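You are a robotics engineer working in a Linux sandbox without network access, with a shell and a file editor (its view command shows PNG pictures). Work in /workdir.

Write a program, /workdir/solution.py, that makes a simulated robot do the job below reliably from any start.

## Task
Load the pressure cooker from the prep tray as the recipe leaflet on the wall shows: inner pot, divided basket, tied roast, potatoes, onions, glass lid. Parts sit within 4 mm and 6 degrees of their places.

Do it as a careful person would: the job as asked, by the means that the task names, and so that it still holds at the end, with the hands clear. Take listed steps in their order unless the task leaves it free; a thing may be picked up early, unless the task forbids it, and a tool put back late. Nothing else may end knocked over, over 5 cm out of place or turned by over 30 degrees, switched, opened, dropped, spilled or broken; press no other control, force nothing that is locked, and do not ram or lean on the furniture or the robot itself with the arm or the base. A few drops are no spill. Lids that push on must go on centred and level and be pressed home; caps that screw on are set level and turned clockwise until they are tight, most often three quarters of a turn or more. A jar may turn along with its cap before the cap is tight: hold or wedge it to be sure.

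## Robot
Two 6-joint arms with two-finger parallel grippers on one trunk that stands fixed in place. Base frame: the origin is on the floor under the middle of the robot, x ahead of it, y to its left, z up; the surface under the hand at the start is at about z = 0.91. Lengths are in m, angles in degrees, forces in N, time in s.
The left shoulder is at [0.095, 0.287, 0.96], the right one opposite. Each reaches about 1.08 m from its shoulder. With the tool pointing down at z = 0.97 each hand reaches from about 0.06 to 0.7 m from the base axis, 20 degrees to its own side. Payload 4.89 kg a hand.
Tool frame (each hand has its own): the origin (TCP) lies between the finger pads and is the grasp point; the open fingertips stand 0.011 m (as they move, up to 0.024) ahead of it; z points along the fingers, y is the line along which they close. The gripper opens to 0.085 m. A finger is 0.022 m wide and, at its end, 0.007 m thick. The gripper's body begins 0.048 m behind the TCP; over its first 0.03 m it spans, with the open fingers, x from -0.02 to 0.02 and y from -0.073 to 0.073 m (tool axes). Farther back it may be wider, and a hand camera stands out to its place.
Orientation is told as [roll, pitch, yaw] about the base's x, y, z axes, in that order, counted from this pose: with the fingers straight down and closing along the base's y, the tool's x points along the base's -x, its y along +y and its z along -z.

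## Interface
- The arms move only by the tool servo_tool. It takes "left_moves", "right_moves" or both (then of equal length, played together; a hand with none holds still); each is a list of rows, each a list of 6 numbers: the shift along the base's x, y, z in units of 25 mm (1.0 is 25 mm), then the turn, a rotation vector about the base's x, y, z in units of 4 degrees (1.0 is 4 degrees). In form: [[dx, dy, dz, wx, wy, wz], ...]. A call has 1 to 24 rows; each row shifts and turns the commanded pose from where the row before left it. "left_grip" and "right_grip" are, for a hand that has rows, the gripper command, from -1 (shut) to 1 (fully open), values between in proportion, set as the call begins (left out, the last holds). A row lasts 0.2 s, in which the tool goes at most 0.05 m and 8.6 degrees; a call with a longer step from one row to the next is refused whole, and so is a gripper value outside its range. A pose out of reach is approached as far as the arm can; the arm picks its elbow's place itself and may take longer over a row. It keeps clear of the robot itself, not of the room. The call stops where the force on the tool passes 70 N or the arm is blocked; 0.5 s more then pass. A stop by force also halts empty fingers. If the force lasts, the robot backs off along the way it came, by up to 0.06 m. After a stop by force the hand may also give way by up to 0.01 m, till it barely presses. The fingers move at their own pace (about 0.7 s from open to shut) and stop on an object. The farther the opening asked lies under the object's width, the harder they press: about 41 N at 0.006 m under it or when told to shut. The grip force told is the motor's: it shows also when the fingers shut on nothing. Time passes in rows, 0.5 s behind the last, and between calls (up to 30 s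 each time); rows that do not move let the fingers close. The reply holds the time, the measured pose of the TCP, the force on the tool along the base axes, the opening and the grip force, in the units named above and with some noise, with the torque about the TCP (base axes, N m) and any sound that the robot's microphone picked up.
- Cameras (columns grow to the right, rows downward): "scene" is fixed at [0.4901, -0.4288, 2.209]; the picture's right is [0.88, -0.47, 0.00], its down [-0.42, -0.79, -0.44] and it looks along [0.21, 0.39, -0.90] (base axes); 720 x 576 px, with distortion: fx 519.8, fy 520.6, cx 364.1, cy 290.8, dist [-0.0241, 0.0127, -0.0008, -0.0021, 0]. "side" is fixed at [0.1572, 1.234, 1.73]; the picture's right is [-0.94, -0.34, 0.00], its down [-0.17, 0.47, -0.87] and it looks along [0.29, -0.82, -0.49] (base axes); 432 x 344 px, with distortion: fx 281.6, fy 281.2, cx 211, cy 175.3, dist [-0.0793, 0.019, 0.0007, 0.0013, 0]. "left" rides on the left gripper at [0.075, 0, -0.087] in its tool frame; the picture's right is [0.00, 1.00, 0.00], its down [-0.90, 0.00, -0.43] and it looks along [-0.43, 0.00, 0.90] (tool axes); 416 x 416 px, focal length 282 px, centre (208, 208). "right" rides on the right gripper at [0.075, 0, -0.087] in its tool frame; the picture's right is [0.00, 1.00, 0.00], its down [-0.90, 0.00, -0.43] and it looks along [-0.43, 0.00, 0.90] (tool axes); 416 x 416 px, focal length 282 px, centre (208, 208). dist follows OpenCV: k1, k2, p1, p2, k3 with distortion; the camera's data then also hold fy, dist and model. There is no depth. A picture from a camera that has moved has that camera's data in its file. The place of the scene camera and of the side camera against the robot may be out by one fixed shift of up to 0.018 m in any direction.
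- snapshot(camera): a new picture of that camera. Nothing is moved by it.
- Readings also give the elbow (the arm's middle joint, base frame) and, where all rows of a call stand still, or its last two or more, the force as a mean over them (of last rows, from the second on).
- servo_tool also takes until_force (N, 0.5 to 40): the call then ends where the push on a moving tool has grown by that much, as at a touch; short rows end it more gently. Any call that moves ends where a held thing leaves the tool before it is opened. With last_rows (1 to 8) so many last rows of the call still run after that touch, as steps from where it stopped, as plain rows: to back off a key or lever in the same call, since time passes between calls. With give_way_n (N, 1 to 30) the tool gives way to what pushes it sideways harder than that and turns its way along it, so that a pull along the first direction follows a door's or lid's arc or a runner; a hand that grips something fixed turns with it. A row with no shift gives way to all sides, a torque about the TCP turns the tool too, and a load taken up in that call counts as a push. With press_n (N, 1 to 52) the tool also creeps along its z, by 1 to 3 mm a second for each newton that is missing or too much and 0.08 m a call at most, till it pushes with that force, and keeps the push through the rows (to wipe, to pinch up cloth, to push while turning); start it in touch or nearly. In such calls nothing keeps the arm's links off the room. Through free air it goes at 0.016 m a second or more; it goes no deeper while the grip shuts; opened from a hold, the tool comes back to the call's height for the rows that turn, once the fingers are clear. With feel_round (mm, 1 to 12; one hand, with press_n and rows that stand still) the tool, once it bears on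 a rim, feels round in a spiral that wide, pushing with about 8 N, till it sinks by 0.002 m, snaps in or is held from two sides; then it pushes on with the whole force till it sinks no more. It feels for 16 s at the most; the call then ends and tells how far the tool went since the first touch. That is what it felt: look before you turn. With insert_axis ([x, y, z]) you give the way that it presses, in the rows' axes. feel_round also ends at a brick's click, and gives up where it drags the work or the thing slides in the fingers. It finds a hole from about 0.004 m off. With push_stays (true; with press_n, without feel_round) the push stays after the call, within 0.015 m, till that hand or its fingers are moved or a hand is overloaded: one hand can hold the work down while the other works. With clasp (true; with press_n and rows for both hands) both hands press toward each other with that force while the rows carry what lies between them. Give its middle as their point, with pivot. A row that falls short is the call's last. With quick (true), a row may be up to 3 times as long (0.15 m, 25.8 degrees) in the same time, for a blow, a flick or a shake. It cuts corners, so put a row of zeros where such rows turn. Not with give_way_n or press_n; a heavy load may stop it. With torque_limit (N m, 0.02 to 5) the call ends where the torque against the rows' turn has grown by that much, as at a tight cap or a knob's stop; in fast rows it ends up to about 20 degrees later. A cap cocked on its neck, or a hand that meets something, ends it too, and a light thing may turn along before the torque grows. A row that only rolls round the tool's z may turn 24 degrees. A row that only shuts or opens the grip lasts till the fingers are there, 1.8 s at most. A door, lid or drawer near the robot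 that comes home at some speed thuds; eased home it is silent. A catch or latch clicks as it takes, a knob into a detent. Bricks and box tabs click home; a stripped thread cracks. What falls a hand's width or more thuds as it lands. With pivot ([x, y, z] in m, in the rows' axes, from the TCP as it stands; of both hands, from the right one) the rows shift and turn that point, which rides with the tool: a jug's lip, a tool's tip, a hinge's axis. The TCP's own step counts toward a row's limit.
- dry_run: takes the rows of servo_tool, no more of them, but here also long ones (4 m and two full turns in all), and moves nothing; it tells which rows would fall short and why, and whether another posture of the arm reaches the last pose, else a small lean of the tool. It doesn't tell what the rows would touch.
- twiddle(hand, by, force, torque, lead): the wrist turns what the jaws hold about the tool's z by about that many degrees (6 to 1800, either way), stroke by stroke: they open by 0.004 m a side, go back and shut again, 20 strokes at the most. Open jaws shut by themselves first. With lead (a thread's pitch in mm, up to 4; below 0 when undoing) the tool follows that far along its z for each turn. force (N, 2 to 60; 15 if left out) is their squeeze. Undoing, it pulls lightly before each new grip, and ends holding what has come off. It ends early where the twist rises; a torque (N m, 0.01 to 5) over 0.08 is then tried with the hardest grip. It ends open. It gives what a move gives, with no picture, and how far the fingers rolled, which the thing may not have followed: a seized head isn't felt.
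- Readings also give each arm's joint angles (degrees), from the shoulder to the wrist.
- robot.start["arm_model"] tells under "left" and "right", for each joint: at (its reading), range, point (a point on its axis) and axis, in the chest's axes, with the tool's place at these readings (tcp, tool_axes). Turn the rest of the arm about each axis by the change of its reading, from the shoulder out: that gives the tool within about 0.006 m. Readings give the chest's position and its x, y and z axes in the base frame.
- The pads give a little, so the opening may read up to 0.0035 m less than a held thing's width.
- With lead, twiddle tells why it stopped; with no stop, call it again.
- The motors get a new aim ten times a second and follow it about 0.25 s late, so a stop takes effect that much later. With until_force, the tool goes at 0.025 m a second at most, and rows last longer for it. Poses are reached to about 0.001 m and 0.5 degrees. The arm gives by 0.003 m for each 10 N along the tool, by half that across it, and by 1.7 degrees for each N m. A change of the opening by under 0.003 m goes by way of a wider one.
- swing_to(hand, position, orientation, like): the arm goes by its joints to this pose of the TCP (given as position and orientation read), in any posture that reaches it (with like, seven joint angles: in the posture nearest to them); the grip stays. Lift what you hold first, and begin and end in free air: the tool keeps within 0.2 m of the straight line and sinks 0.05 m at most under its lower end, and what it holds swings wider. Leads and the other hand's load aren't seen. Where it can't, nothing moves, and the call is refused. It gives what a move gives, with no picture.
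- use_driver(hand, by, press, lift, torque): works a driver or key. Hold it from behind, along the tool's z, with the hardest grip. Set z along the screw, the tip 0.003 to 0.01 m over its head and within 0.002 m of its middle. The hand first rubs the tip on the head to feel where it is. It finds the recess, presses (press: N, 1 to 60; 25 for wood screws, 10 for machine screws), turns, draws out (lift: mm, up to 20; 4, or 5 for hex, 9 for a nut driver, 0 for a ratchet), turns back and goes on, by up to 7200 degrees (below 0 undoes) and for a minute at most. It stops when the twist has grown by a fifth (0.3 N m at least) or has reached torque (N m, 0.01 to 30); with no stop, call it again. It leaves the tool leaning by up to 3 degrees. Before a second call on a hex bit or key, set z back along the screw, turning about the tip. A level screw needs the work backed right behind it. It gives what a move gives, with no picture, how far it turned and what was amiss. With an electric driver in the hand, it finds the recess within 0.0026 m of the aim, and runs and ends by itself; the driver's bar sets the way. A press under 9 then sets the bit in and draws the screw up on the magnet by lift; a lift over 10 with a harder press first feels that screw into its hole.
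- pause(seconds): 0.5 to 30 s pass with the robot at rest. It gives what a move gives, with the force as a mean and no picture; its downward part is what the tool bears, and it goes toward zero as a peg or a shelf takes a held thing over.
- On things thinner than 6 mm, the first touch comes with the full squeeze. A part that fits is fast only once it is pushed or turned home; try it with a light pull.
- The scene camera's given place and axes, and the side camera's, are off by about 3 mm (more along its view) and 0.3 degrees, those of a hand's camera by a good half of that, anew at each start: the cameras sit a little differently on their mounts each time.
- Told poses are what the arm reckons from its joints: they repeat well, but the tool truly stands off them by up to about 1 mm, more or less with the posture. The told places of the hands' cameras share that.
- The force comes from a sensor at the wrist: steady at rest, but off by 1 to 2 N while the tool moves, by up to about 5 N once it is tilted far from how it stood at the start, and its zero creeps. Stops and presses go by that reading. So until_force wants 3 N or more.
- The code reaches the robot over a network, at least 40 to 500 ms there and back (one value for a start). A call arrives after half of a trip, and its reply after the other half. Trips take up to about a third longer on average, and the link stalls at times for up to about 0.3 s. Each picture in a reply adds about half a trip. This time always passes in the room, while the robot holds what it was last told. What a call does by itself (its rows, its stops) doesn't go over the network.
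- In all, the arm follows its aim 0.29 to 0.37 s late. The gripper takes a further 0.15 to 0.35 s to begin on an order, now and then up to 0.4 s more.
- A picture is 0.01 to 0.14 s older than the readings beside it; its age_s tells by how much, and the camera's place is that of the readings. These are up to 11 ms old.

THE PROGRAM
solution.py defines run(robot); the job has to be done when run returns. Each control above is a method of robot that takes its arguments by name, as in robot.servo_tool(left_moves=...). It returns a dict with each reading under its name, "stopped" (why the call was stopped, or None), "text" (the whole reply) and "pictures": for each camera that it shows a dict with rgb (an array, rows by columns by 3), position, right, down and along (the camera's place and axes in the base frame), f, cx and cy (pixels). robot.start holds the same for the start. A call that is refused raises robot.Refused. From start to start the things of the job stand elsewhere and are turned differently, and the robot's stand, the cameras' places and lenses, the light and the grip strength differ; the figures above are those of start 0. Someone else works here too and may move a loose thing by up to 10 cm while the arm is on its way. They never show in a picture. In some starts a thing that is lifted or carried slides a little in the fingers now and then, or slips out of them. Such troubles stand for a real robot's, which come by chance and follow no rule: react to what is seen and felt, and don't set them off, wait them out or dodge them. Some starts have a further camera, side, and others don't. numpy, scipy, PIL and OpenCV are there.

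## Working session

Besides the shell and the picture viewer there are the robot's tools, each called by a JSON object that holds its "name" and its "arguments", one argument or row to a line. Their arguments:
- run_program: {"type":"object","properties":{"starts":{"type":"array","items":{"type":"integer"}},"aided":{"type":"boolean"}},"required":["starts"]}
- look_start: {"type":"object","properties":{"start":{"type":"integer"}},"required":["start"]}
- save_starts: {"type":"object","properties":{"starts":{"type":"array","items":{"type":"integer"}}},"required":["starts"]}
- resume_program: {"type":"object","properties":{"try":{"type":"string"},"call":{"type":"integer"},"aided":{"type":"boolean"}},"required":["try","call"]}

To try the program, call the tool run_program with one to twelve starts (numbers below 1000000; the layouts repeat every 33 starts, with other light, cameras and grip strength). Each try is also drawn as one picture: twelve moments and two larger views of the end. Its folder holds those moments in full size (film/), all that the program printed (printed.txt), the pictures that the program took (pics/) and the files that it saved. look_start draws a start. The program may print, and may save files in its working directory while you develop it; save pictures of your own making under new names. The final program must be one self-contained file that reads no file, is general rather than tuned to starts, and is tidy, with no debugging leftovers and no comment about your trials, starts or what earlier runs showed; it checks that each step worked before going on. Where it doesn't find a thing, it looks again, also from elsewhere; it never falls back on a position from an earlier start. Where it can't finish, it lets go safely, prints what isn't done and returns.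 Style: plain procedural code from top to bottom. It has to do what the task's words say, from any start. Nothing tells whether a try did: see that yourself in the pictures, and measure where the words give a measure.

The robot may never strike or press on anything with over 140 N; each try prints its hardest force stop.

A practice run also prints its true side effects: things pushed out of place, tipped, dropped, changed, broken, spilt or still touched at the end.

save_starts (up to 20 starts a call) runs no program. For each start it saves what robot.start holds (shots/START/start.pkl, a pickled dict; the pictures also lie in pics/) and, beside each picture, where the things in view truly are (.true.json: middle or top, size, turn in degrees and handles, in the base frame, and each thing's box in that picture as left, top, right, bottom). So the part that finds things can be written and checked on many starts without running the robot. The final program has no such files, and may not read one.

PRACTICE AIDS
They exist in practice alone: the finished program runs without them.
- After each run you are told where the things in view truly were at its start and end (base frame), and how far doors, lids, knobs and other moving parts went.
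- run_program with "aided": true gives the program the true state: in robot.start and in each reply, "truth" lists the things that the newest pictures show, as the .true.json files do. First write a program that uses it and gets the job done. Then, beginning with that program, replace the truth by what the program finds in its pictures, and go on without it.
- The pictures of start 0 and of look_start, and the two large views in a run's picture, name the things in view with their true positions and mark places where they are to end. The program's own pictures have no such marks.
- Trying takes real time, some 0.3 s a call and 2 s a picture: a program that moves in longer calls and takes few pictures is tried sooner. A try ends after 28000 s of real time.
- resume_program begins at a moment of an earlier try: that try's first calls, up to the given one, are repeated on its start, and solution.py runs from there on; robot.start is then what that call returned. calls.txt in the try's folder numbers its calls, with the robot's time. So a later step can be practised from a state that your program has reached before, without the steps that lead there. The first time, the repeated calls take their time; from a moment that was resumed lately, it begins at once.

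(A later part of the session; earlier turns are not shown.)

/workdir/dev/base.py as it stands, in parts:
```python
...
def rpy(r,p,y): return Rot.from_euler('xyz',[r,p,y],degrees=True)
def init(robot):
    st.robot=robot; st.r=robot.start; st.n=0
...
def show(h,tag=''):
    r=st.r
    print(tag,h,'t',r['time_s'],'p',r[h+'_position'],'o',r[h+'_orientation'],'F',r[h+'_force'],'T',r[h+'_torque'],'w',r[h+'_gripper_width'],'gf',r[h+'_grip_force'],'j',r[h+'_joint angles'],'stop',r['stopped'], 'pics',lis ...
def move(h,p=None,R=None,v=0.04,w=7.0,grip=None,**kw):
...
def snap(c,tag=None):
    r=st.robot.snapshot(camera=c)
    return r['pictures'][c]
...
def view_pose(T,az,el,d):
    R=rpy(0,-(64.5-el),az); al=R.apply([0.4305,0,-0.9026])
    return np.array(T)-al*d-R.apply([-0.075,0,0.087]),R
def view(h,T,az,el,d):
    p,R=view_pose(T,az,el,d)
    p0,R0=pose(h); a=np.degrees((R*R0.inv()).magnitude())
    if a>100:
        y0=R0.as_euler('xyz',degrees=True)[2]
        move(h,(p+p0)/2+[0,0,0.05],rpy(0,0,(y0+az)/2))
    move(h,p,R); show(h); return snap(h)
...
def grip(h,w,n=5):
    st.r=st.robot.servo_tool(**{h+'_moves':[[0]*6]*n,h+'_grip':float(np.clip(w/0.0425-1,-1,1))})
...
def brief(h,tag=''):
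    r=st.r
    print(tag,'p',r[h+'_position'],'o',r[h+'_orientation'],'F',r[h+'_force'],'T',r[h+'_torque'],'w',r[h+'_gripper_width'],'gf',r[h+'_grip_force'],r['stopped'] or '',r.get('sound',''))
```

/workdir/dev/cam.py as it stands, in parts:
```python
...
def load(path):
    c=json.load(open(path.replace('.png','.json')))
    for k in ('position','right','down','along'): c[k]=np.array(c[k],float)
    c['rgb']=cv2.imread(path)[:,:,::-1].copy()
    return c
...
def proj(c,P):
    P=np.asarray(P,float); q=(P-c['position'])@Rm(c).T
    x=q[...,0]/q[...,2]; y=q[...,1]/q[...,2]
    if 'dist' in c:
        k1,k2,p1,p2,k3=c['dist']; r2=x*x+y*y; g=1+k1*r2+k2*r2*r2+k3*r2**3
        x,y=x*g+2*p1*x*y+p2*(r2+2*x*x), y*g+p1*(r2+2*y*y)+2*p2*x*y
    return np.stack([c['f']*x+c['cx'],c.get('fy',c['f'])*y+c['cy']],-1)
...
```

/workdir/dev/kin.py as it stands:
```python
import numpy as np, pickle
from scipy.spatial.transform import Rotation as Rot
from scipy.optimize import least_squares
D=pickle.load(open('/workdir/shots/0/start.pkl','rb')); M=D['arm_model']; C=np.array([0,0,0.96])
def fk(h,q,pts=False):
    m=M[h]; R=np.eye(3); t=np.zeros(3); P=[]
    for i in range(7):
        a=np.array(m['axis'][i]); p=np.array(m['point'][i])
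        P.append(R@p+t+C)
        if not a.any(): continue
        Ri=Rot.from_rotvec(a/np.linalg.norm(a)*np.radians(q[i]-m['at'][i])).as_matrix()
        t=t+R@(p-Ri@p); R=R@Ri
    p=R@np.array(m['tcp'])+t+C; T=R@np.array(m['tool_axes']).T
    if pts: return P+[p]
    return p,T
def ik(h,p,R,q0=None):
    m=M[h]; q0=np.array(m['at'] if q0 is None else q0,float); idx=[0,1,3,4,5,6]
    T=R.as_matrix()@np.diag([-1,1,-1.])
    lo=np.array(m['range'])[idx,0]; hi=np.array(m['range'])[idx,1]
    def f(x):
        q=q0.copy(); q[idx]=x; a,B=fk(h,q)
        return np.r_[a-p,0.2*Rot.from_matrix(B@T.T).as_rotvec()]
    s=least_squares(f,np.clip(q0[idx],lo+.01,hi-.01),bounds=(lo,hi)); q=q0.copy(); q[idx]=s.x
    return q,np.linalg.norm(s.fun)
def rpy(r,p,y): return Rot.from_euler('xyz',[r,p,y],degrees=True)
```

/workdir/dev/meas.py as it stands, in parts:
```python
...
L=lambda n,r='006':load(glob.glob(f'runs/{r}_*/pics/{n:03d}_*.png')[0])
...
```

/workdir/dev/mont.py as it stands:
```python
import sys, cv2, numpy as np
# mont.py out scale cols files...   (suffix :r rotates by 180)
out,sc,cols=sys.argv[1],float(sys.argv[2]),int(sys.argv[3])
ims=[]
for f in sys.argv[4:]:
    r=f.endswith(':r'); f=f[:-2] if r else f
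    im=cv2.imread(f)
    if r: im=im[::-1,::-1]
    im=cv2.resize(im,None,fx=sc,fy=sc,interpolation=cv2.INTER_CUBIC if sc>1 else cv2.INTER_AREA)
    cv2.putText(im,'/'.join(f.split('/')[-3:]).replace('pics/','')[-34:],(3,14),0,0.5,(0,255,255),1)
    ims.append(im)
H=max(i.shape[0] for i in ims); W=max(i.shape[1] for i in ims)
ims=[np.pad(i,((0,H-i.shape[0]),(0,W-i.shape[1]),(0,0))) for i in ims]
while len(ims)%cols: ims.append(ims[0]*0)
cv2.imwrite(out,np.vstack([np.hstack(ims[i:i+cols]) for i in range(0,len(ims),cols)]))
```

{"name": "run_program", "arguments": {
  "starts": [0],
  "aided": true
}}

```text
start 0: the program ran to its end; ended at 169 s after 80 calls; force stops 0; side effects: none; picture: runs/007_start0/film.png
truly, at the start (base frame, m): inner pot middle [0.426, 0.654, 0.992], turned -82.0 degrees; roasting basket middle [0.394, 0.347, 0.979], turned 97.0 degrees; basket divider middle [0.404, 0.161, 0.955], turned -90.0 degrees; basket divider middle [0.404, 0.116, 0.955], turned -90.0 degrees; tied roast middle [0.403, 0.043, 0.942], turned 2.0 degrees; red potato middle [0.358, -0.041, 0.935], turned -90.0 degrees; white onion middle [0.448, -0.042, 0.936], turned -90.0 degrees; red potato middle [0.358, -0.109, 0.935], turned -40.0 degrees; white onion middle [0.434, -0.257, 0.932], turned -104.0 degrees; glass lid middle [0.704, 0.606, 0.935], turned -90.0 degrees; minus key middle [0.56, 0.359, 1.068], slid to -0.0 (shut 0.0, open 0.002); plus key middle [0.557, 0.272, 1.068], slid to -0.0 (shut 0.0, open 0.002); rice key middle [0.56, 0.351, 1.022], slid to -0.0 (shut 0.0, open 0.002); meat key middle [0.558, 0.316, 1.022], slid to -0.0 (shut 0.0, open 0.002); steam key middle [0.557, 0.28, 1.022], slid to -0.0 (shut 0.0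, open 0.002); sear key middle [0.56, 0.351, 0.993], slid to -0.0 (shut 0.0, open 0.002)
truly, at the end (base frame, m): inner pot middle [0.444, 0.606, 0.992], turned -81.0 degrees; roasting basket middle [0.384, 0.345, 0.979], turned 97.0 degrees; basket divider middle [0.404, 0.161, 0.955], turned -90.0 degrees; basket divider middle [0.404, 0.116, 0.955], turned -90.0 degrees; tied roast middle [0.403, 0.043, 0.942], turned 2.0 degrees; red potato middle [0.358, -0.041, 0.935], turned -90.0 degrees; white onion middle [0.448, -0.042, 0.936], turned -90.0 degrees; red potato middle [0.358, -0.109, 0.935], turned -40.0 degrees; white onion middle [0.434, -0.257, 0.932], turned -104.0 degrees; glass lid middle [0.704, 0.606, 0.935], turned -90.0 degrees; prep tray middle [0.404, 0.132, 0.921], turned -90.0 degrees; cancel key middle [0.559, 0.341, 0.961], slid to -0.0 (shut 0.0, open 0.002); start key middle [0.557, 0.29, 0.961], slid to -0.0 (shut 0.0, open 0.002); beef roast middle [0.679, -0.344, 0.94]; rice paddle middle [0.568, -0.112, 0.915], turned -87.0 degrees; side plate middle [0.68, -0.35, 0.92], turned -90.0 degrees
truly, parts that move: minus key slides from 0 (shut) to 2 (open) mm: -0 at the start, -0 to -0 on the way, -0 at the end; plus key slides from 0 (shut) to 2 (open) mm: -0 at the start, -0 to -0 on the way, -0 at the end; rice key slides from 0 (shut) to 2 (open) mm: -0 at the start, -0 to -0 on the way, -0 at the end; meat key slides from 0 (shut) to 2 (open) mm: -0 at the start, -0 to -0 on the way, -0 at the end; steam key slides from 0 (shut) to 2 (open) mm: -0 at the start, -0 to -0 on the way, -0 at the end; sear key slides from 0 (shut) to 2 (open) mm: -0 at the start, -0 to -0 on the way, -0 at the end; top drawer unit drawer slides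 from 0 (shut) to 475 (open) mm: 0 at the start, 0 to 0 on the way, 0 at the end; cancel key slides from 0 (shut) to 2 (open) mm: -0 at the start, -0 to -0 on the way, -0 at the end
t rad 0.02 at p [0.3011, 0.3355, 1.048] o [0.3, 0.4, 97.4] F [1.0, -0.6, -0.4] T [0.09, 0.15, 0.03] w 0.0339 gf 0.1  
shut p [0.3011, 0.3355, 1.048] o [0.2, 0.4, 97.4] F [0.8, 0.2, 0.9] T [-0.08, 0.06, 0.11] w 0.008 gf 40.8  
up p [0.3006, 0.3355, 1.0876] o [0.1, -0.2, 96.9] F [1.4, 0.4, -3.1] T [-0.08, 0.45, 0.02] w 0.008 gf 40.5  
   TRUE roasting basket [0.39, 0.346, 1.018] yaw 97.0 tilt 1 [0.952, 1.085]
down p [0.3013, 0.3356, 1.0491] o [0.0, -0.2, 96.9] F [1.6, 0.1, -2.3] T [-0.06, 0.47, 0.0] w 0.008 gf 41.0  
   TRUE roasting basket [0.39, 0.346, 0.979] yaw 97.0 tilt 0 [0.914, 1.044]
basket rad 0.012 at p [0.2975, 0.3349, 1.0556] o [0.0, -0.1, 96.9] F [1.0, -0.7, 0.0] T [0.09, 0.15, -0.01] w 0.0343 gf 0.0  
shut p [0.2976, 0.335, 1.0557] o [0.2, 0.3, 96.9] F [1.9, -0.9, 0.4] T [0.07, 0.17, -0.06] w 0.008 gf 40.6  
up p [0.2968, 0.3342, 1.0961] o [-0.1, -0.1, 97.4] F [1.1, 0.0, -2.8] T [-0.03, 0.4, 0.0] w 0.008 gf 40.7  
   TRUE roasting basket [0.386, 0.346, 1.018] yaw 97.0 tilt 1 [0.952, 1.085]
down p [0.297, 0.3347, 1.0569] o [-0.3, 0.2, 96.9] F [1.4, -0.8, -1.8] T [0.07, 0.39, 0.05] w 0.008 gf 40.8  
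   TRUE roasting basket [0.385, 0.345, 0.979] yaw 97.0 tilt 0 [0.914, 1.044]
basket end 0.022 at p [0.2922, 0.3332, 1.044] o [0.2, -0.1, 6.9] F [1.1, -0.2, 0.4] T [0.03, 0.17, 0.01] w 0.0644 gf 0.0  
shut p [0.2922, 0.3331, 1.0441] o [0.2, -0.1, 6.9] F [2.0, -0.5, -0.2] T [0.05, 0.3, -0.05] w 0.0381 gf 40.5  
up p [0.2919, 0.334, 1.084] o [0.2, 0.5, 7.5] F [0.9, 0.3, -3.1] T [-0.08, 0.32, 0.02] w 0.0381 gf 40.6  
   TRUE roasting basket [0.375, 0.345, 1.002] yaw 98.0 tilt 11 [0.919, 1.085]
down p [0.2914, 0.3331, 1.0459] o [0.0, -0.8, 7.0] F [0.5, -0.2, 0.9] T [0.02, 0.1, -0.01] w 0.0381 gf 40.4  
time_s: 168.8
left_position: [0.2923, 0.3342, 1.1135]
left_orientation: [-0.2, -0.2, 7.0]
left_force: [1.8, -0.9, -0.1]
left_torque: [0.1, 0.25, 0.0]
left_gripper_width: 0.0651
left_grip_force: 0.1
left_joint angles: [-12.7, -40.9, 0.0, 120.0, 79.3, 89.8, -5.7]
left_elbow: [-0.2099, 0.3519, 1.281]
right_position: [0.5127, -0.2816, 1.2294]
right_orientation: [0.0, 0.0, 0.0]
right_force: [-0.1, -0.6, 0.3]
right_torque: [0.07, -0.02, 0.0]
right_gripper_width: 0.0851
right_grip_force: 0.1
right_joint angles: [0.6, -3.8, 0.0, 80.9, 77.1, 90.0, 0.6]
right_elbow: [0.0317, -0.4128, 1.384]
left joints allow a turn about the tool's z of: [170.0, -180.0]
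chest position: [0.0, 0.0002, 0.9601]
chest axes: [[1.0, 0.0, -0.0001], [0.0, 1.0, -0.0001], [0.0001, 0.0001, 1.0]]
```

```bash
cd /workdir; D=$(ls -d runs/*/ | tail -1); echo $D; cat $D/printed.txt | head -60; ls $D/pics/*.png | xargs -n1 basename | tr '\n' ' '
```

```text
runs/007_start0/
   TRUE inner pot [0.426, 0.654, 0.992] yaw -82.0 tilt 0 [0.91, 1.075]
pot 20 0.034 at p [0.3135, 0.6543, 1.0664] o [-20.1, -0.2, 90.3] F [0.2, 0.9, -1.0] T [-0.12, -0.05, -0.02] w 0.0385 gf 0.0  
shut p [0.3137, 0.654, 1.067] o [-20.0, -0.2, 90.2] F [1.6, -1.2, 3.8] T [-0.07, 0.23, 0.0] w 0.0123 gf 41.3  
up p [0.3121, 0.6542, 1.1147] o [-19.9, 0.1, 89.9] F [1.0, 0.0, -8.4] T [0.0, 0.92, 0.0] w 0.0123 gf 40.7  
   TRUE inner pot [0.422, 0.655, 1.039] yaw -81.0 tilt 1 [0.955, 1.123]
down p [0.3126, 0.6544, 1.0685] o [-20.1, 0.1, 89.8] F [0.8, 0.8, -7.7] T [-0.13, 0.79, -0.06] w 0.0123 gf 41.1  
   TRUE inner pot [0.451, 0.603, 0.992] yaw -82.0 tilt 0 [0.91, 1.075]
pot 28 0.026 at p [0.3358, 0.603, 1.075] o [-27.9, -0.1, 90.0] F [0.2, 0.4, -0.5] T [-0.05, -0.03, -0.02] w 0.0385 gf 0.1  
shut p [0.3362, 0.6029, 1.0757] o [-28.0, -0.2, 89.9] F [2.6, 1.4, 2.6] T [-0.15, -0.06, -0.12] w 0.0123 gf 40.9  
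up p [0.334, 0.6028, 1.1242] o [-27.7, 0.1, 89.9] F [0.8, 1.2, -7.9] T [-0.16, 0.89, -0.08] w 0.0123 gf 41.0  
   TRUE inner pot [0.446, 0.603, 1.038] yaw -81.0 tilt 2 [0.951, 1.124]
down p [0.336, 0.6025, 1.0769] o [-28.9, -0.1, 89.9] F [-0.7, 0.5, -5.1] T [0.0, 0.48, -0.03] w 0.0123 gf 40.7  
   TRUE inner pot [0.449, 0.604, 0.992] yaw -81.0 tilt 0 [0.91, 1.075]
pot 0 0.02 at p [0.3331, 0.6034, 1.0783] o [0.1, 0.0, 89.7] F [0.6, 0.5, 0.0] T [-0.08, 0.08, 0.0] w 0.0388 gf 0.0  
shut p [0.3333, 0.6035, 1.0785] o [-0.5, 0.0, 89.6] F [0.6, 0.1, -0.1] T [0.02, -0.36, -0.06] w 0.0136 gf 40.2  
up p [0.333, 0.6045, 1.128] o [0.2, 0.3, 90.0] F [2.2, -0.3, -5.5] T [0.0, 0.25, -0.02] w 0.0129 gf 40.8  
   TRUE inner pot [0.417, 0.606, 1.014] yaw -81.0 tilt 17 [0.895, 1.133]
down p [0.3327, 0.6038, 1.082] o [-0.2, 0.0, 90.0] F [-0.4, 0.0, -0.1] T [-0.08, -0.13, 0.02] w 0.0133 gf 40.6  
   TRUE inner pot [0.443, 0.605, 0.992] yaw -81.0 tilt 0 [0.91, 1.075]
pot 38 0.021 at p [0.3242, 0.6041, 1.0798] o [-38.1, 0.1, 90.1] F [0.4, 0.8, 0.3] T [-0.07, 0.02, -0.02] w 0.0381 gf 0.1  
shut p [0.3243, 0.6041, 1.0802] o [-38.2, 0.1, 90.1] F [0.4, 0.5, -0.2] T [0.14, -0.36, -0.08] w 0.0115 gf 40.7  
up p [0.3239, 0.6052, 1.1292] o [-38.0, 0.2, 89.8] F [1.5, 0.8, -5.8] T [-0.04, 0.1, -0.06] w 0.0101 gf 41.0  
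   TRUE inner pot [0.421, 0.606, 1.011] yaw -81.0 tilt 15 [0.897, 1.126]
down p [0.3232, 0.606, 1.0831] o [-38.9, 0.1, 89.9] F [-1.4, 1.4, 2.0] T [-0.14, -0.4, -0.08] w 0.0115 gf 40.7  
   TRUE inner pot [0.444, 0.606, 0.992] yaw -81.0 tilt 0 [0.91, 1.075]
   TRUE roasting basket [0.394, 0.347, 0.979] yaw 97.0 tilt 0 [0.914, 1.044]
basket rad 0.02 at p [0.3011, 0.3355, 1.048] o [0.3, 0.4, 97.4] F [1.0, -0.6, -0.4] T [0.09, 0.15, 0.03] w 0.0339 gf 0.1  
shut p [0.3011, 0.3355, 1.048] o [0.2, 0.4, 97.4] F [0.8, 0.2, 0.9] T [-0.08, 0.06, 0.11] w 0.008 gf 40.8  
up p [0.3006, 0.3355, 1.0876] o [0.1, -0.2, 96.9] F [1.4, 0.4, -3.1] T [-0.08, 0.45, 0.02] w 0.008 gf 40.5  
   TRUE roasting basket [0.39, 0.346, 1.018] yaw 97.0 tilt 1 [0.952, 1.085]
down p [0.3013, 0.3356, 1.0491] o [0.0, -0.2, 96.9] F [1.6, 0.1, -2.3] T [-0.06, 0.47, 0.0] w 0.008 gf 41.0  
   TRUE roasting basket [0.39, 0.346, 0.979] yaw 97.0 tilt 0 [0.914, 1.044]
basket rad 0.012 at p [0.2975, 0.3349, 1.0556] o [0.0, -0.1, 96.9] F [1.0, -0.7, 0.0] T [0.09, 0.15, -0.01] w 0.0343 gf 0.0  
shut p [0.2976, 0.335, 1.0557] o [0.2, 0.3, 96.9] F [1.9, -0.9, 0.4] T [0.07, 0.17, -0.06] w 0.008 gf 40.6  
up p [0.2968, 0.3342, 1.0961] o [-0.1, -0.1, 97.4] F [1.1, 0.0, -2.8] T [-0.03, 0.4, 0.0] w 0.008 gf 40.7  
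   TRUE roasting basket [0.386, 0.346, 1.018] yaw 97.0 tilt 1 [0.952, 1.085]
down p [0.297, 0.3347, 1.0569] o [-0.3, 0.2, 96.9] F [1.4, -0.8, -1.8] T [0.07, 0.39, 0.05] w 0.008 gf 40.8  
   TRUE roasting basket [0.385, 0.345, 0.979] yaw 97.0 tilt 0 [0.914, 1.044]
basket end 0.022 at p [0.2922, 0.3332, 1.044] o [0.2, -0.1, 6.9] F [1.1, -0.2, 0.4] T [0.03, 0.17, 0.01] w 0.0644 gf 0.0  
shut p [0.2922, 0.3331, 1.0441] o [0.2, -0.1, 6.9] F [2.0, -0.5, -0.2] T [0.05, 0.3, -0.05] w 0.0381 gf 40.5  
up p [0.2919, 0.334, 1.084] o [0.2, 0.5, 7.5] F [0.9, 0.3, -3.1] T [-0.08, 0.32, 0.02] w 0.0381 gf 40.6  
   TRUE roasting basket [0.375, 0.345, 1.002] yaw 98.0 tilt 11 [0.919, 1.085]
down p [0.2914, 0.3331, 1.0459] o [0.0, -0.8, 7.0] F [0.5, -0.2, 0.9] T [0.02, 0.1, -0.01] w 0.0381 gf 40.4  
time_s: 168.8
left_position: [0.2923, 0.3342, 1.1135]
left_orientation: [-0.2, -0.2, 7.0]
left_force: [1.8, -0.9, -0.1]
left_torque: [0.1, 0.25, 0.0]
left_gripper_width: 0.0651
left_grip_force: 0.1
left_joint angles: [-12.7, -40.9, 0.0, 120.0, 79.3, 89.8, -5.7]
left_elbow: [-0.2099, 0.3519, 1.281]
right_position: [0.5127, -0.2816, 1.2294]
right_orientation: [0.0, 0.0, 0.0]
right_force: [-0.1, -0.6, 0.3]
right_torque: [0.07, -0.02, 0.0]
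right_gripper_width: 0.0851
right_grip_force: 0.1
right_joint angles: [0.6, -3.8, 0.0, 80.9, 77.1, 90.0, 0.6]
right_elbow: [0.0317, -0.4128, 1.384]
000_left.png 000_right.png 000_scene.png 000_side.png 001_scene.png 010_left.png 011_side.png 016_left.png 026_left.png 031_left.png 040_left.png 045_left.png 055_left.png 061_left.png 063_scene.png 072_left.png 077_scene.png 085_left.png 090_scene.png 098_left.png 
```

```bash
cd /workdir; P=runs/007_start0/pics; python3 dev/mont.py view/a.png 1 3 $P/010_left.png $P/011_side.png $P/016_left.png $P/026_left.png $P/072_left.png $P/085_left.png; head -16 runs/007_start0/calls.txt | tr '\n' ';'
```

```text
1 0.3 s snapshot;2 4.4 s servo_tool;3 6.3 s servo_tool;4 8.0 s servo_tool;5 11.1 s servo_tool;6 13.8 s servo_tool;7 16.2 s servo_tool;8 16.9 s snapshot;9 17.6 s snapshot;10 20.6 s servo_tool;11 23.1 s servo_tool;12 24.7 s servo_tool;13 25.3 s snapshot;14 27.9 s servo_tool;15 29.9 s servo_tool;16 31.6 s servo_tool;
```

View /workdir/view/a.png

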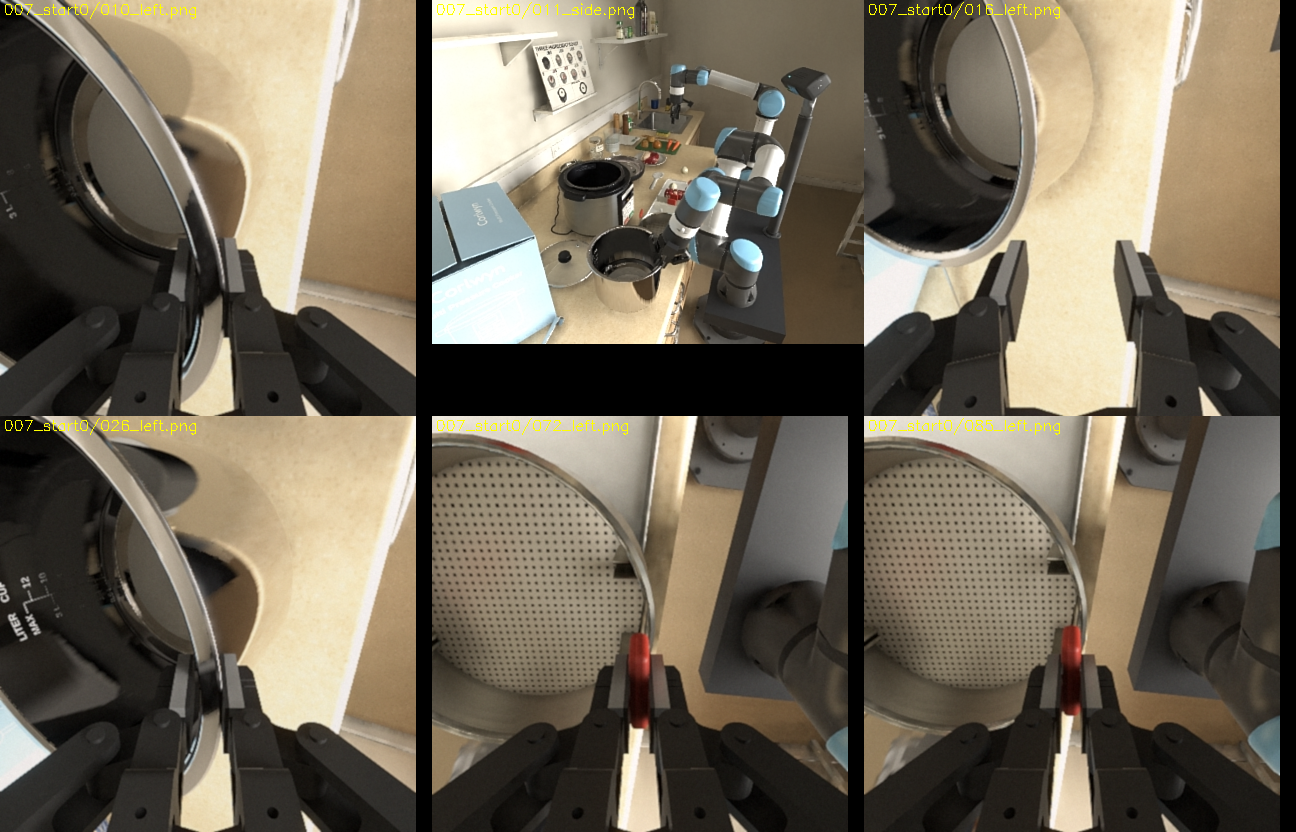

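View /workdir/runs/007_start0/film.png

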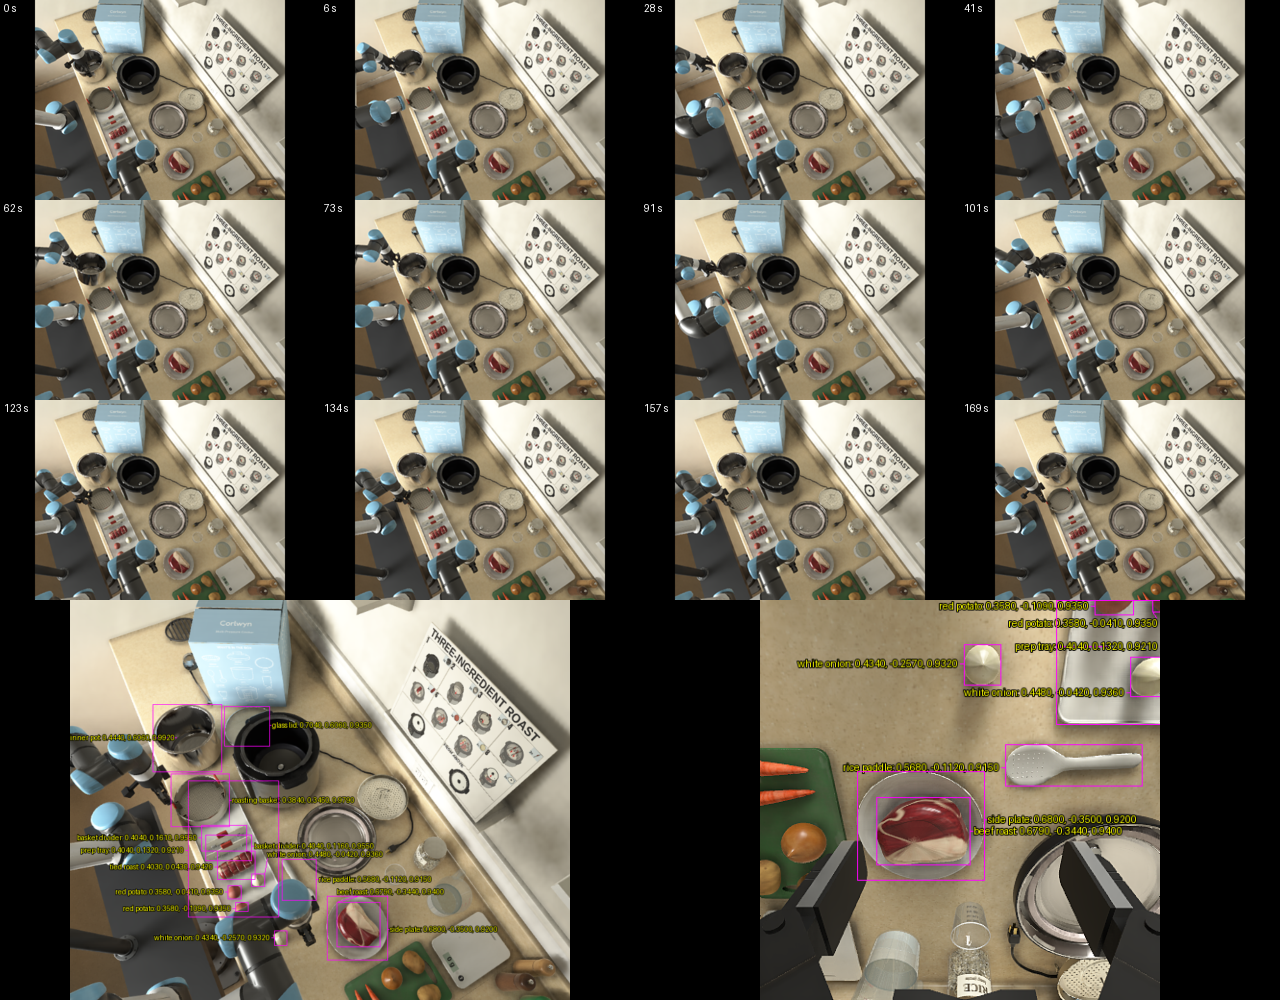

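```bash
cd /workdir; python3 - <<'E'
import sys; sys.path.insert(0,'dev')
from kin import *
np.set_printoptions(precision=3,suppress=True)
for h,name,P in (('right','6',(1.038,-0.094,1.475)),('right','7',(1.039,-0.192,1.474))):
    best=None
    for pit in (-75,-85,-95,-105):
      for yaw in (0,8,16,24):
        R=rpy(0,pit,yaw); al=R.apply([0.43,0,-0.903])
        for aim in (0.0,-0.25):
          dr=R.apply(Rot.from_euler('y',-aim).apply([0.43,0,-0.903]))
          for d in np.arange(0.13,0.3,0.01):
            c=np.array(P)-dr*d; p=c-R.apply([-0.075,0,0.087])
            q,e=ik(h,p,R)
            if e<1e-3 and q[3]>8:
                sc=d/np.sqrt(abs(dr@[0.974,0,-0.225]))
                if best is None or sc<best[0]: best=(sc,d,p,pit,yaw,aim,q)
                break
    print(h,name,best)
import base
for az,el in ((90,5),):
    p,R=base.view_pose([0.45,0.12,1.33],az,el,0.25); print(p,ik('right',p,R))
E
python3 - <<'E'
import sys; sys.path.insert(0,'/workdir/dev')
import pickle,numpy as np,cv2
from scipy.spatial.transform import Rotation as Rot
np.set_printoptions(precision=4,suppress=True)
for s in range(8):
    d=pickle.load(open(f'/workdir/shots/{s}/start.pkl','rb')); c=d['pictures']['left']
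    R=Rot.from_euler('xyz',d['left_orientation'],degrees=True).as_matrix()@np.diag([-1,1,-1])
    g=c['rgb'].astype(float).mean(2)
    print(s,R.T@(c['position']-d['left_position']),R.T@c['along'],R.T@c['right'])
ims=[pickle.load(open(f'/workdir/shots/{s}/start.pkl','rb'))['pictures']['left']['rgb'][240:416,:,::-1] for s in range(33)]
cv2.imwrite('/workdir/view/a.png',cv2.resize(np.vstack([np.mean(ims,0),np.clip(np.std(ims,0)*3,0,255)]).astype(np.uint8),None,fx=2.5,fy=2.5))
E
```

```text
right 6 (np.float64(0.1967531906528062), np.float64(0.18000000000000005), array([ 0.949, -0.12 ,  1.507]), -95, 16, -0.25, array([  8.519,  53.627,   0.   ,   9.933, 158.609,  82.552,   0.647]))
right 7 (np.float64(0.17128960939406304), np.float64(0.15000000000000002), array([ 0.97 , -0.202,  1.503]), -105, 8, -0.25, array([  4.325,  55.983,   0.   ,  12.162, 173.181,  86.454,   0.943]))
[ 0.45  -0.016  1.372] (array([  8.73 ,  -8.561,   0.   ,  85.302,  91.203,  31.61 , -73.168]), np.float64(2.4054968312850757e-13))
0 [ 0.0743 -0.0001 -0.0882] [-0.4298 -0.0024  0.9029] [-0.0012  1.      0.002 ]
1 [ 0.0753 -0.001  -0.0883] [-0.4295  0.0006  0.903 ] [ 0.0006  1.     -0.0005]
2 [ 0.0742 -0.0002 -0.088 ] [-0.4312 -0.0014  0.9023] [0.0003 1.     0.0018]
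3 [ 0.0759  0.0005 -0.0883] [-0.431  -0.0002  0.9024] [0.0009 1.     0.0006]
4 [ 0.0755 -0.0001 -0.0881] [-0.4306 -0.0012  0.9025] [0.0003 1.     0.0014]
5 [ 0.0754  0.0005 -0.088 ] [-0.4304  0.0012  0.9026] [ 0.0009  1.     -0.0008]
6 [ 0.0747 -0.0002 -0.0878] [-0.4291  0.0012  0.9032] [ 0.0008  1.     -0.001 ]
7 [ 0.0756 -0.0006 -0.0876] [-0.4306 -0.0009  0.9026] [-0.0006  1.      0.0007]
```

View /workdir/view/a.png

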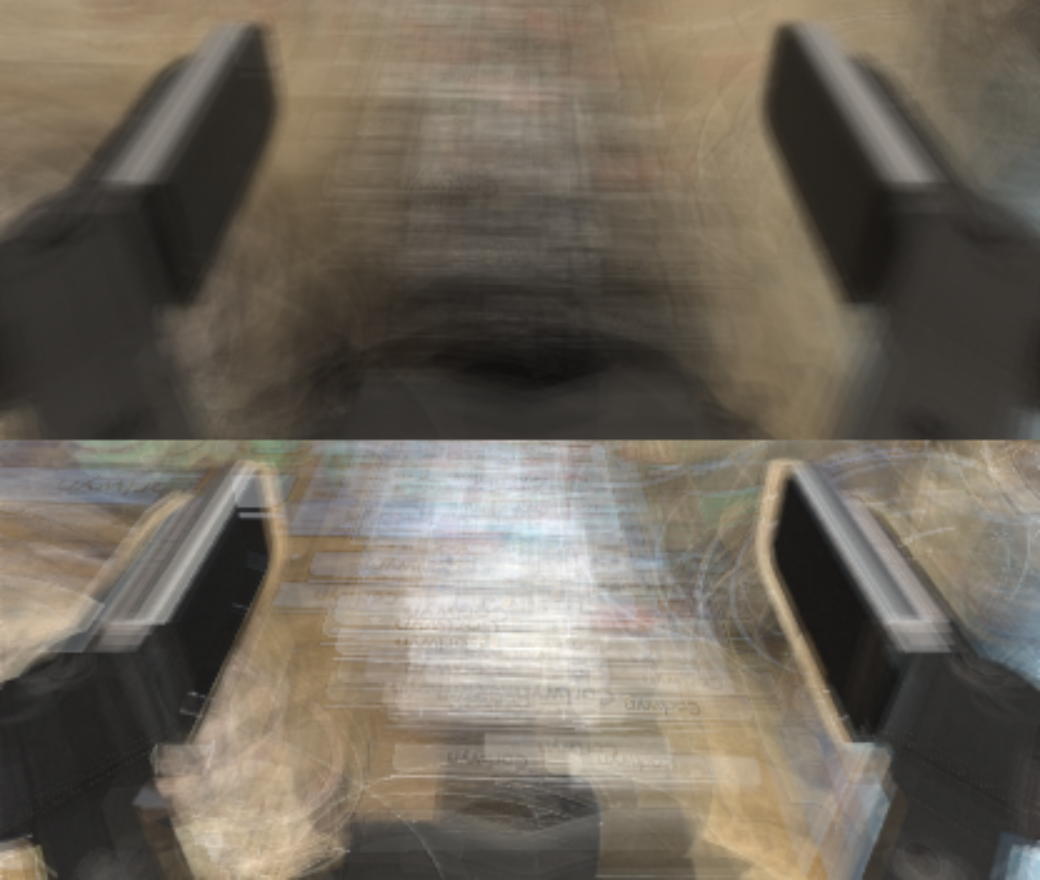

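```bash
cd /workdir; cat > dev/e1.py <<'E'
def run(robot):
    init(robot); rng=np.random.default_rng(0)
    move('right',[0.6,-0.2,1.45],rpy(0,-95,10))
    for p,pit,yaw in (([0.946,-0.12,1.505],-95,16),([0.967,-0.202,1.503],-105,8)):
        for k in range(7):
            move('right',np.array(p)+rng.uniform(-1,1,3)*[0,0.004,0.003]-[0.001*k,0,0],rpy(0,pit,yaw)); snap('right')
        show('right')
    move('right',[0.6,-0.3,1.45],rpy(0,-80,0))
    move('right',[0.45,-0.3,1.35],rpy(0,0,0))
    move('left',[0.45,0.2,1.3],rpy(0,0,0)); grip('left',0.008)
    move('right',[0.45,-0.15,1.37],rpy(0,-30,45))
    view('right',[0.43,0.2,1.36],90,0,0.28)
    move('left',None,rpy(0,0,90)); brief('left'); snap('right')
    grip('left',0.046); brief('left'); snap('right')
    grip('left',0.062); brief('left'); snap('right')
    move('left',None,rpy(0,0,0)); move('left',None,rpy(0,0,-90)); brief('left'); snap('right')
    move('right',[0.45,-0.3,1.35],rpy(0,0,0))
E
cat dev/base.py dev/e1.py > solution.py
```

```text
(no output)
```

{"name": "run_program", "arguments": {
  "starts": [10],
  "aided": true
}}

```text
start 10: the program ran to its end; ended at 59 s after 46 calls; force stops 0; side effects: none; picture: runs/008_start10/film.png
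truly, at the start (base frame, m): inner pot middle [0.436, 0.61, 0.992], turned -85.0 degrees; roasting basket middle [0.379, 0.36, 0.977], turned 114.0 degrees; basket divider middle [0.4, 0.114, 0.955], turned -91.0 degrees; basket divider middle [0.399, 0.069, 0.955], turned -91.0 degrees; tied roast middle [0.374, 0.003, 0.942], turned 177.0 degrees; red potato middle [0.351, -0.086, 0.935], turned -91.0 degrees; white onion middle [0.441, -0.089, 0.936], turned -91.0 degrees; red potato middle [0.312, -0.171, 0.935], turned -108.0 degrees; white onion middle [0.446, -0.272, 0.932], turned 44.0 degrees; glass lid middle [0.704, 0.556, 0.935], turned -90.0 degrees; minus key middle [0.56, 0.309, 1.068], slid to -0.0 (shut 0.0, open 0.002); plus key middle [0.557, 0.222, 1.068], slid to -0.0 (shut 0.0, open 0.002); rice paddle middle [0.568, -0.162, 0.915], turned -87.0 degrees; beef roast middle [0.679, -0.394, 0.94]; rice key middle [0.56, 0.301, 1.022], slid to -0.0 (shut 0.0, open 0.002); meat key middle [0.558, 0.266, 1.022], slid to -0.0 (shut 0.0, open 0.002)
truly, at the end (base frame, m): inner pot middle [0.436, 0.61, 0.992], turned -85.0 degrees; roasting basket middle [0.379, 0.36, 0.977], turned 114.0 degrees; basket divider middle [0.4, 0.114, 0.955], turned -91.0 degrees; basket divider middle [0.399, 0.069, 0.955], turned -91.0 degrees; tied roast middle [0.374, 0.003, 0.942], turned 177.0 degrees; red potato middle [0.351, -0.086, 0.935], turned -91.0 degrees; white onion middle [0.441, -0.089, 0.936], turned -91.0 degrees; red potato middle [0.312, -0.171, 0.935], turned -108.0 degrees; white onion middle [0.446, -0.272, 0.932], turned 44.0 degrees; glass lid middle [0.704, 0.556, 0.935], turned -90.0 degrees; plus key middle [0.557, 0.222, 1.068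], slid to -0.0 (shut 0.0, open 0.002); minus key middle [0.56, 0.309, 1.068], slid to -0.0 (shut 0.0, open 0.002); steam key middle [0.557, 0.23, 1.022], slid to -0.0 (shut 0.0, open 0.002); meat key middle [0.558, 0.266, 1.022], slid to -0.0 (shut 0.0, open 0.002); rice key middle [0.56, 0.301, 1.022], slid to -0.0 (shut 0.0, open 0.002); warm key middle [0.557, 0.23, 0.993], slid to -0.0 (shut 0.0, open 0.002)
truly, parts that move: minus key slides from 0 (shut) to 2 (open) mm: -0 at the start, -0 to -0 on the way, -0 at the end; plus key slides from 0 (shut) to 2 (open) mm: -0 at the start, -0 to -0 on the way, -0 at the end; rice key slides from 0 (shut) to 2 (open) mm: -0 at the start, -0 to -0 on the way, -0 at the end; meat key slides from 0 (shut) to 2 (open) mm: -0 at the start, -0 to -0 on the way, -0 at the end; steam key slides from 0 (shut) to 2 (open) mm: -0 at the start, -0 to -0 on the way, -0 at the end; sear key slides from 0 (shut) to 2 (open) mm: -0 at the start, -0 to -0 on the way, -0 at the end; warm key slides from 0 (shut) to 2 (open) mm: -0 at the start, -0 to -0 on the way, -0 at the end
 right t 13.2 p [0.9394, -0.1203, 1.502] o [175.8, -85.1, -160.0] F [-1.3, 1.2, 0.6] T [0.01, 0.05, -0.26] w 0.0853 gf 0.0 j [8.7, 48.2, 0.0, 21.0, 164.2, 82.9, 1.0] stop None pics []
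 right t 23.5 p [0.961, -0.2013, 1.502] o [-179.5, -75.0, -172.6] F [-0.8, 1.4, 0.4] T [0.02, 0.05, -0.26] w 0.0853 gf 0.0 j [4.5, 52.1, 0.0, 19.9, 177.0, 86.7, 0.8] stop None pics []
 right t 38.7 p [0.4299, 0.0305, 1.3899] o [-1.1, -64.7, 91.1] F [-0.4, 1.4, 1.1] T [-0.1, -0.07, -0.03] w 0.0853 gf 0.1 j [14.2, -8.1, 0.0, 88.3, 107.7, 28.8, -59.8] stop None pics []
 p [0.4498, 0.2, 1.2999] o [0.1, 0.0, 89.9] F [0.3, -0.3, -0.2] T [0.04, 0.03, -0.01] w 0.0072 gf 0.0  
 p [0.4498, 0.2, 1.2999] o [0.1, 0.0, 90.0] F [0.0, -0.4, 0.0] T [0.07, 0.0, -0.01] w 0.0464 gf 0.1  
 p [0.4498, 0.2, 1.2999] o [0.1, 0.0, 90.0] F [-0.3, -0.2, 0.2] T [0.04, -0.06, -0.01] w 0.0624 gf 0.1  
 p [0.4498, 0.2, 1.2996] o [-0.1, -0.2, -89.7] F [-0.1, -0.5, 0.2] T [0.08, -0.02, 0.0] w 0.0624 gf 0.0
```

```bash
cd /workdir; D=$(ls -d runs/*/ | tail -1); echo $D; F=($(ls $D/pics/*.png | grep -v 000_)); echo ${#F[@]};  python3 dev/mont.py view/a.png 1.5 3 ${F[14]}:r ${F[15]}:r ${F[16]}:r ${F[17]}:r ${F[18]}:r ${F[7]}:r; echo ${F[@]:14}
```

```text
runs/008_start10/
19
runs/008_start10//pics/042_right.png runs/008_start10//pics/045_right.png runs/008_start10//pics/047_right.png runs/008_start10//pics/050_right.png runs/008_start10//pics/054_right.png
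```

View /workdir/view/a.png

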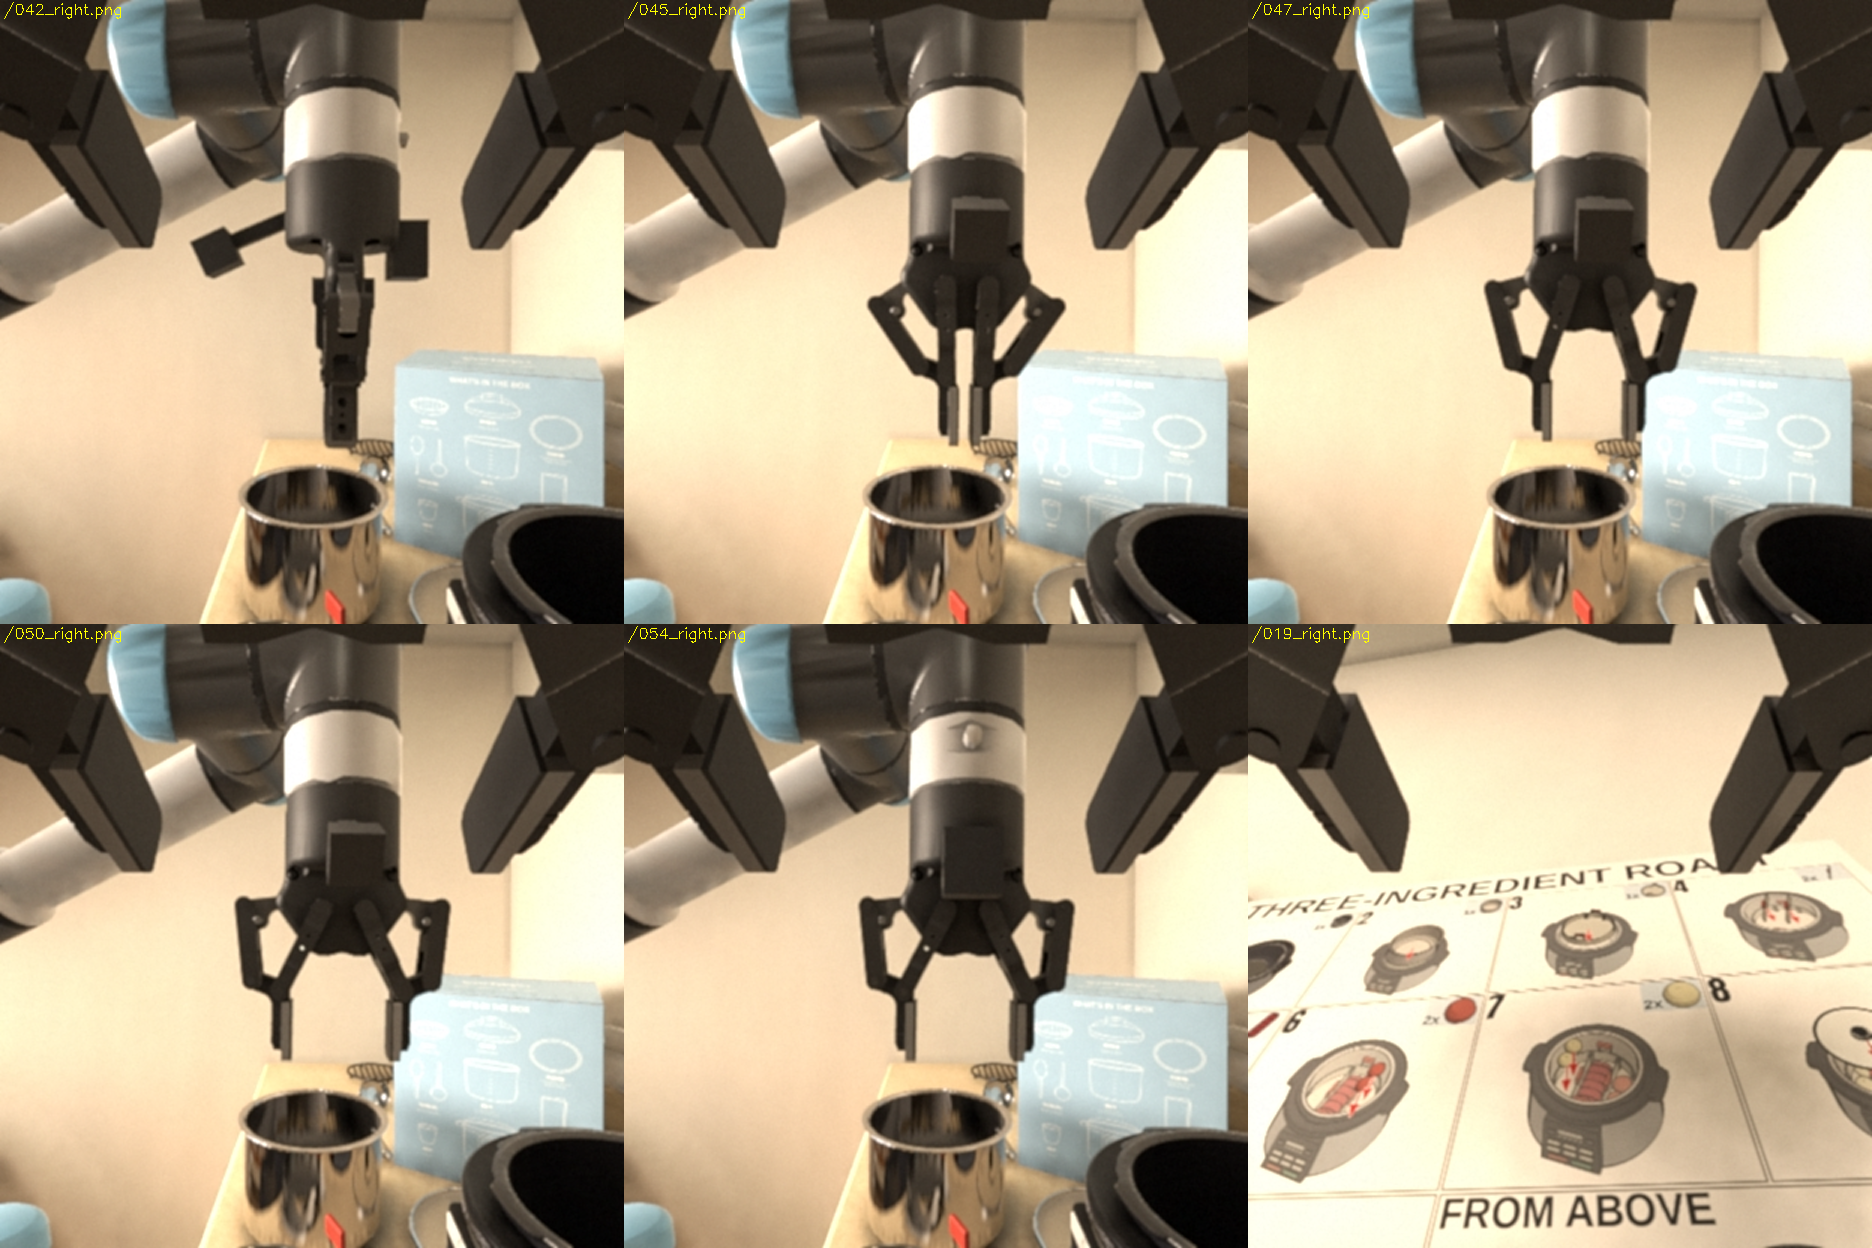

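```bash
cd /workdir; cat > dev/grp.py <<'E'
import sys; sys.path.insert(0,'dev')
from meas import *
out=[]
for n in (42,45,47):
    c=L(n,'008'); s=4000
    U,V=np.meshgrid(np.arange(-0.11,0.09,1/s) if n==42 else np.arange(-0.08,0.08,1/s),np.arange(0.17,-0.04,-1/s))
    X=np.stack([0.4498+U,0.2-(0.005 if n!=42 else 0.005)+0*U,1.2999+V],-1); uv=proj(c,X).astype(np.float32)
    im=cv2.remap(c['rgb'][:,:,::-1],uv[...,0],uv[...,1],cv2.INTER_CUBIC); im=(255*(im/255.)**0.6).astype(np.uint8)
    for k in range(-11,10):
        x=int((k*0.01-U[0,0])*s); cv2.line(im,(x,0),(x,2000),(0,160,0) if k%5 else (0,0,255),1)
    for k in range(-4,18):
        y=int((0.17-k*0.01)*s); cv2.line(im,(0,y),(2000,y),(0,160,0) if k%5 else (0,0,255),1)
    out.append(im)
cv2.imwrite('view/a.png',np.hstack(out))
E
python3 dev/grp.py; cat > dev/leaf2.py <<'E'
import sys,glob; sys.path.insert(0,'dev')
from cam import *
fs=sorted(f for f in glob.glob('runs/008_start10/pics/*.png') if '000_' not in f)[:14]
cs=[load(f) for f in fs]
# plane from the two groups
up=np.array([0.225,0,0.974]); rt=np.array([0,-1,0.])
def rect(c,P,up,half=0.05,n=1000):
    u=np.linspace(-half,half,n); U,V=np.meshgrid(u,u)
    X=np.array(P)+U[...,None]*rt-V[...,None]*up
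    uv=proj(c,X).astype(np.float32)
    return cv2.remap(c['rgb'][:,:,::-1],uv[...,0],uv[...,1],cv2.INTER_LANCZOS4)
def stack(idx,P):
    ims=[rect(cs[i],P,up).astype(np.float32) for i in idx]; out=ims[0].copy()
    g=lambda a:cv2.GaussianBlur(a.mean(2),(0,0),3)
    for im in ims[1:]:
        W=np.eye(3,dtype=np.float32)
        _,W=cv2.findTransformECC(g(ims[0]),g(im),W,cv2.MOTION_HOMOGRAPHY)
        out+=cv2.warpPerspective(im,W,(1000,1000),flags=cv2.INTER_CUBIC|cv2.WARP_INVERSE_MAP,borderMode=cv2.BORDER_REPLICATE)
    out/=len(ims); out=out+2*(out-cv2.GaussianBlur(out,(0,0),5))
    return np.clip(out,0,255).astype(np.uint8)
a=[stack(range(7),(1.038,-0.094,1.48)),stack(range(7,14),(1.038,-0.192,1.48))]
cv2.imwrite('view/p6.png',a[0]);cv2.imwrite('view/p7.png',a[1])
cv2.imwrite('view/b.png',np.hstack(a))
E
python3 dev/leaf2.py
```

```text
Traceback (most recent call last):
  File "/workdir/dev/grp.py", line 2, in <module>
    from meas import *
  File "/workdir/dev/meas.py", line 3, in <module>
    from scipy.optimize import least_squares
  File "scipy/linalg/_cythonized_array_utils.pyx", line 11, in init scipy.linalg._cythonized_array_utils
  File "/workdir/dev/grp.py", line 5, in <module>
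    c=L(n,'008'); s=4000
      ^
NameError: name 'L' is not defined
```

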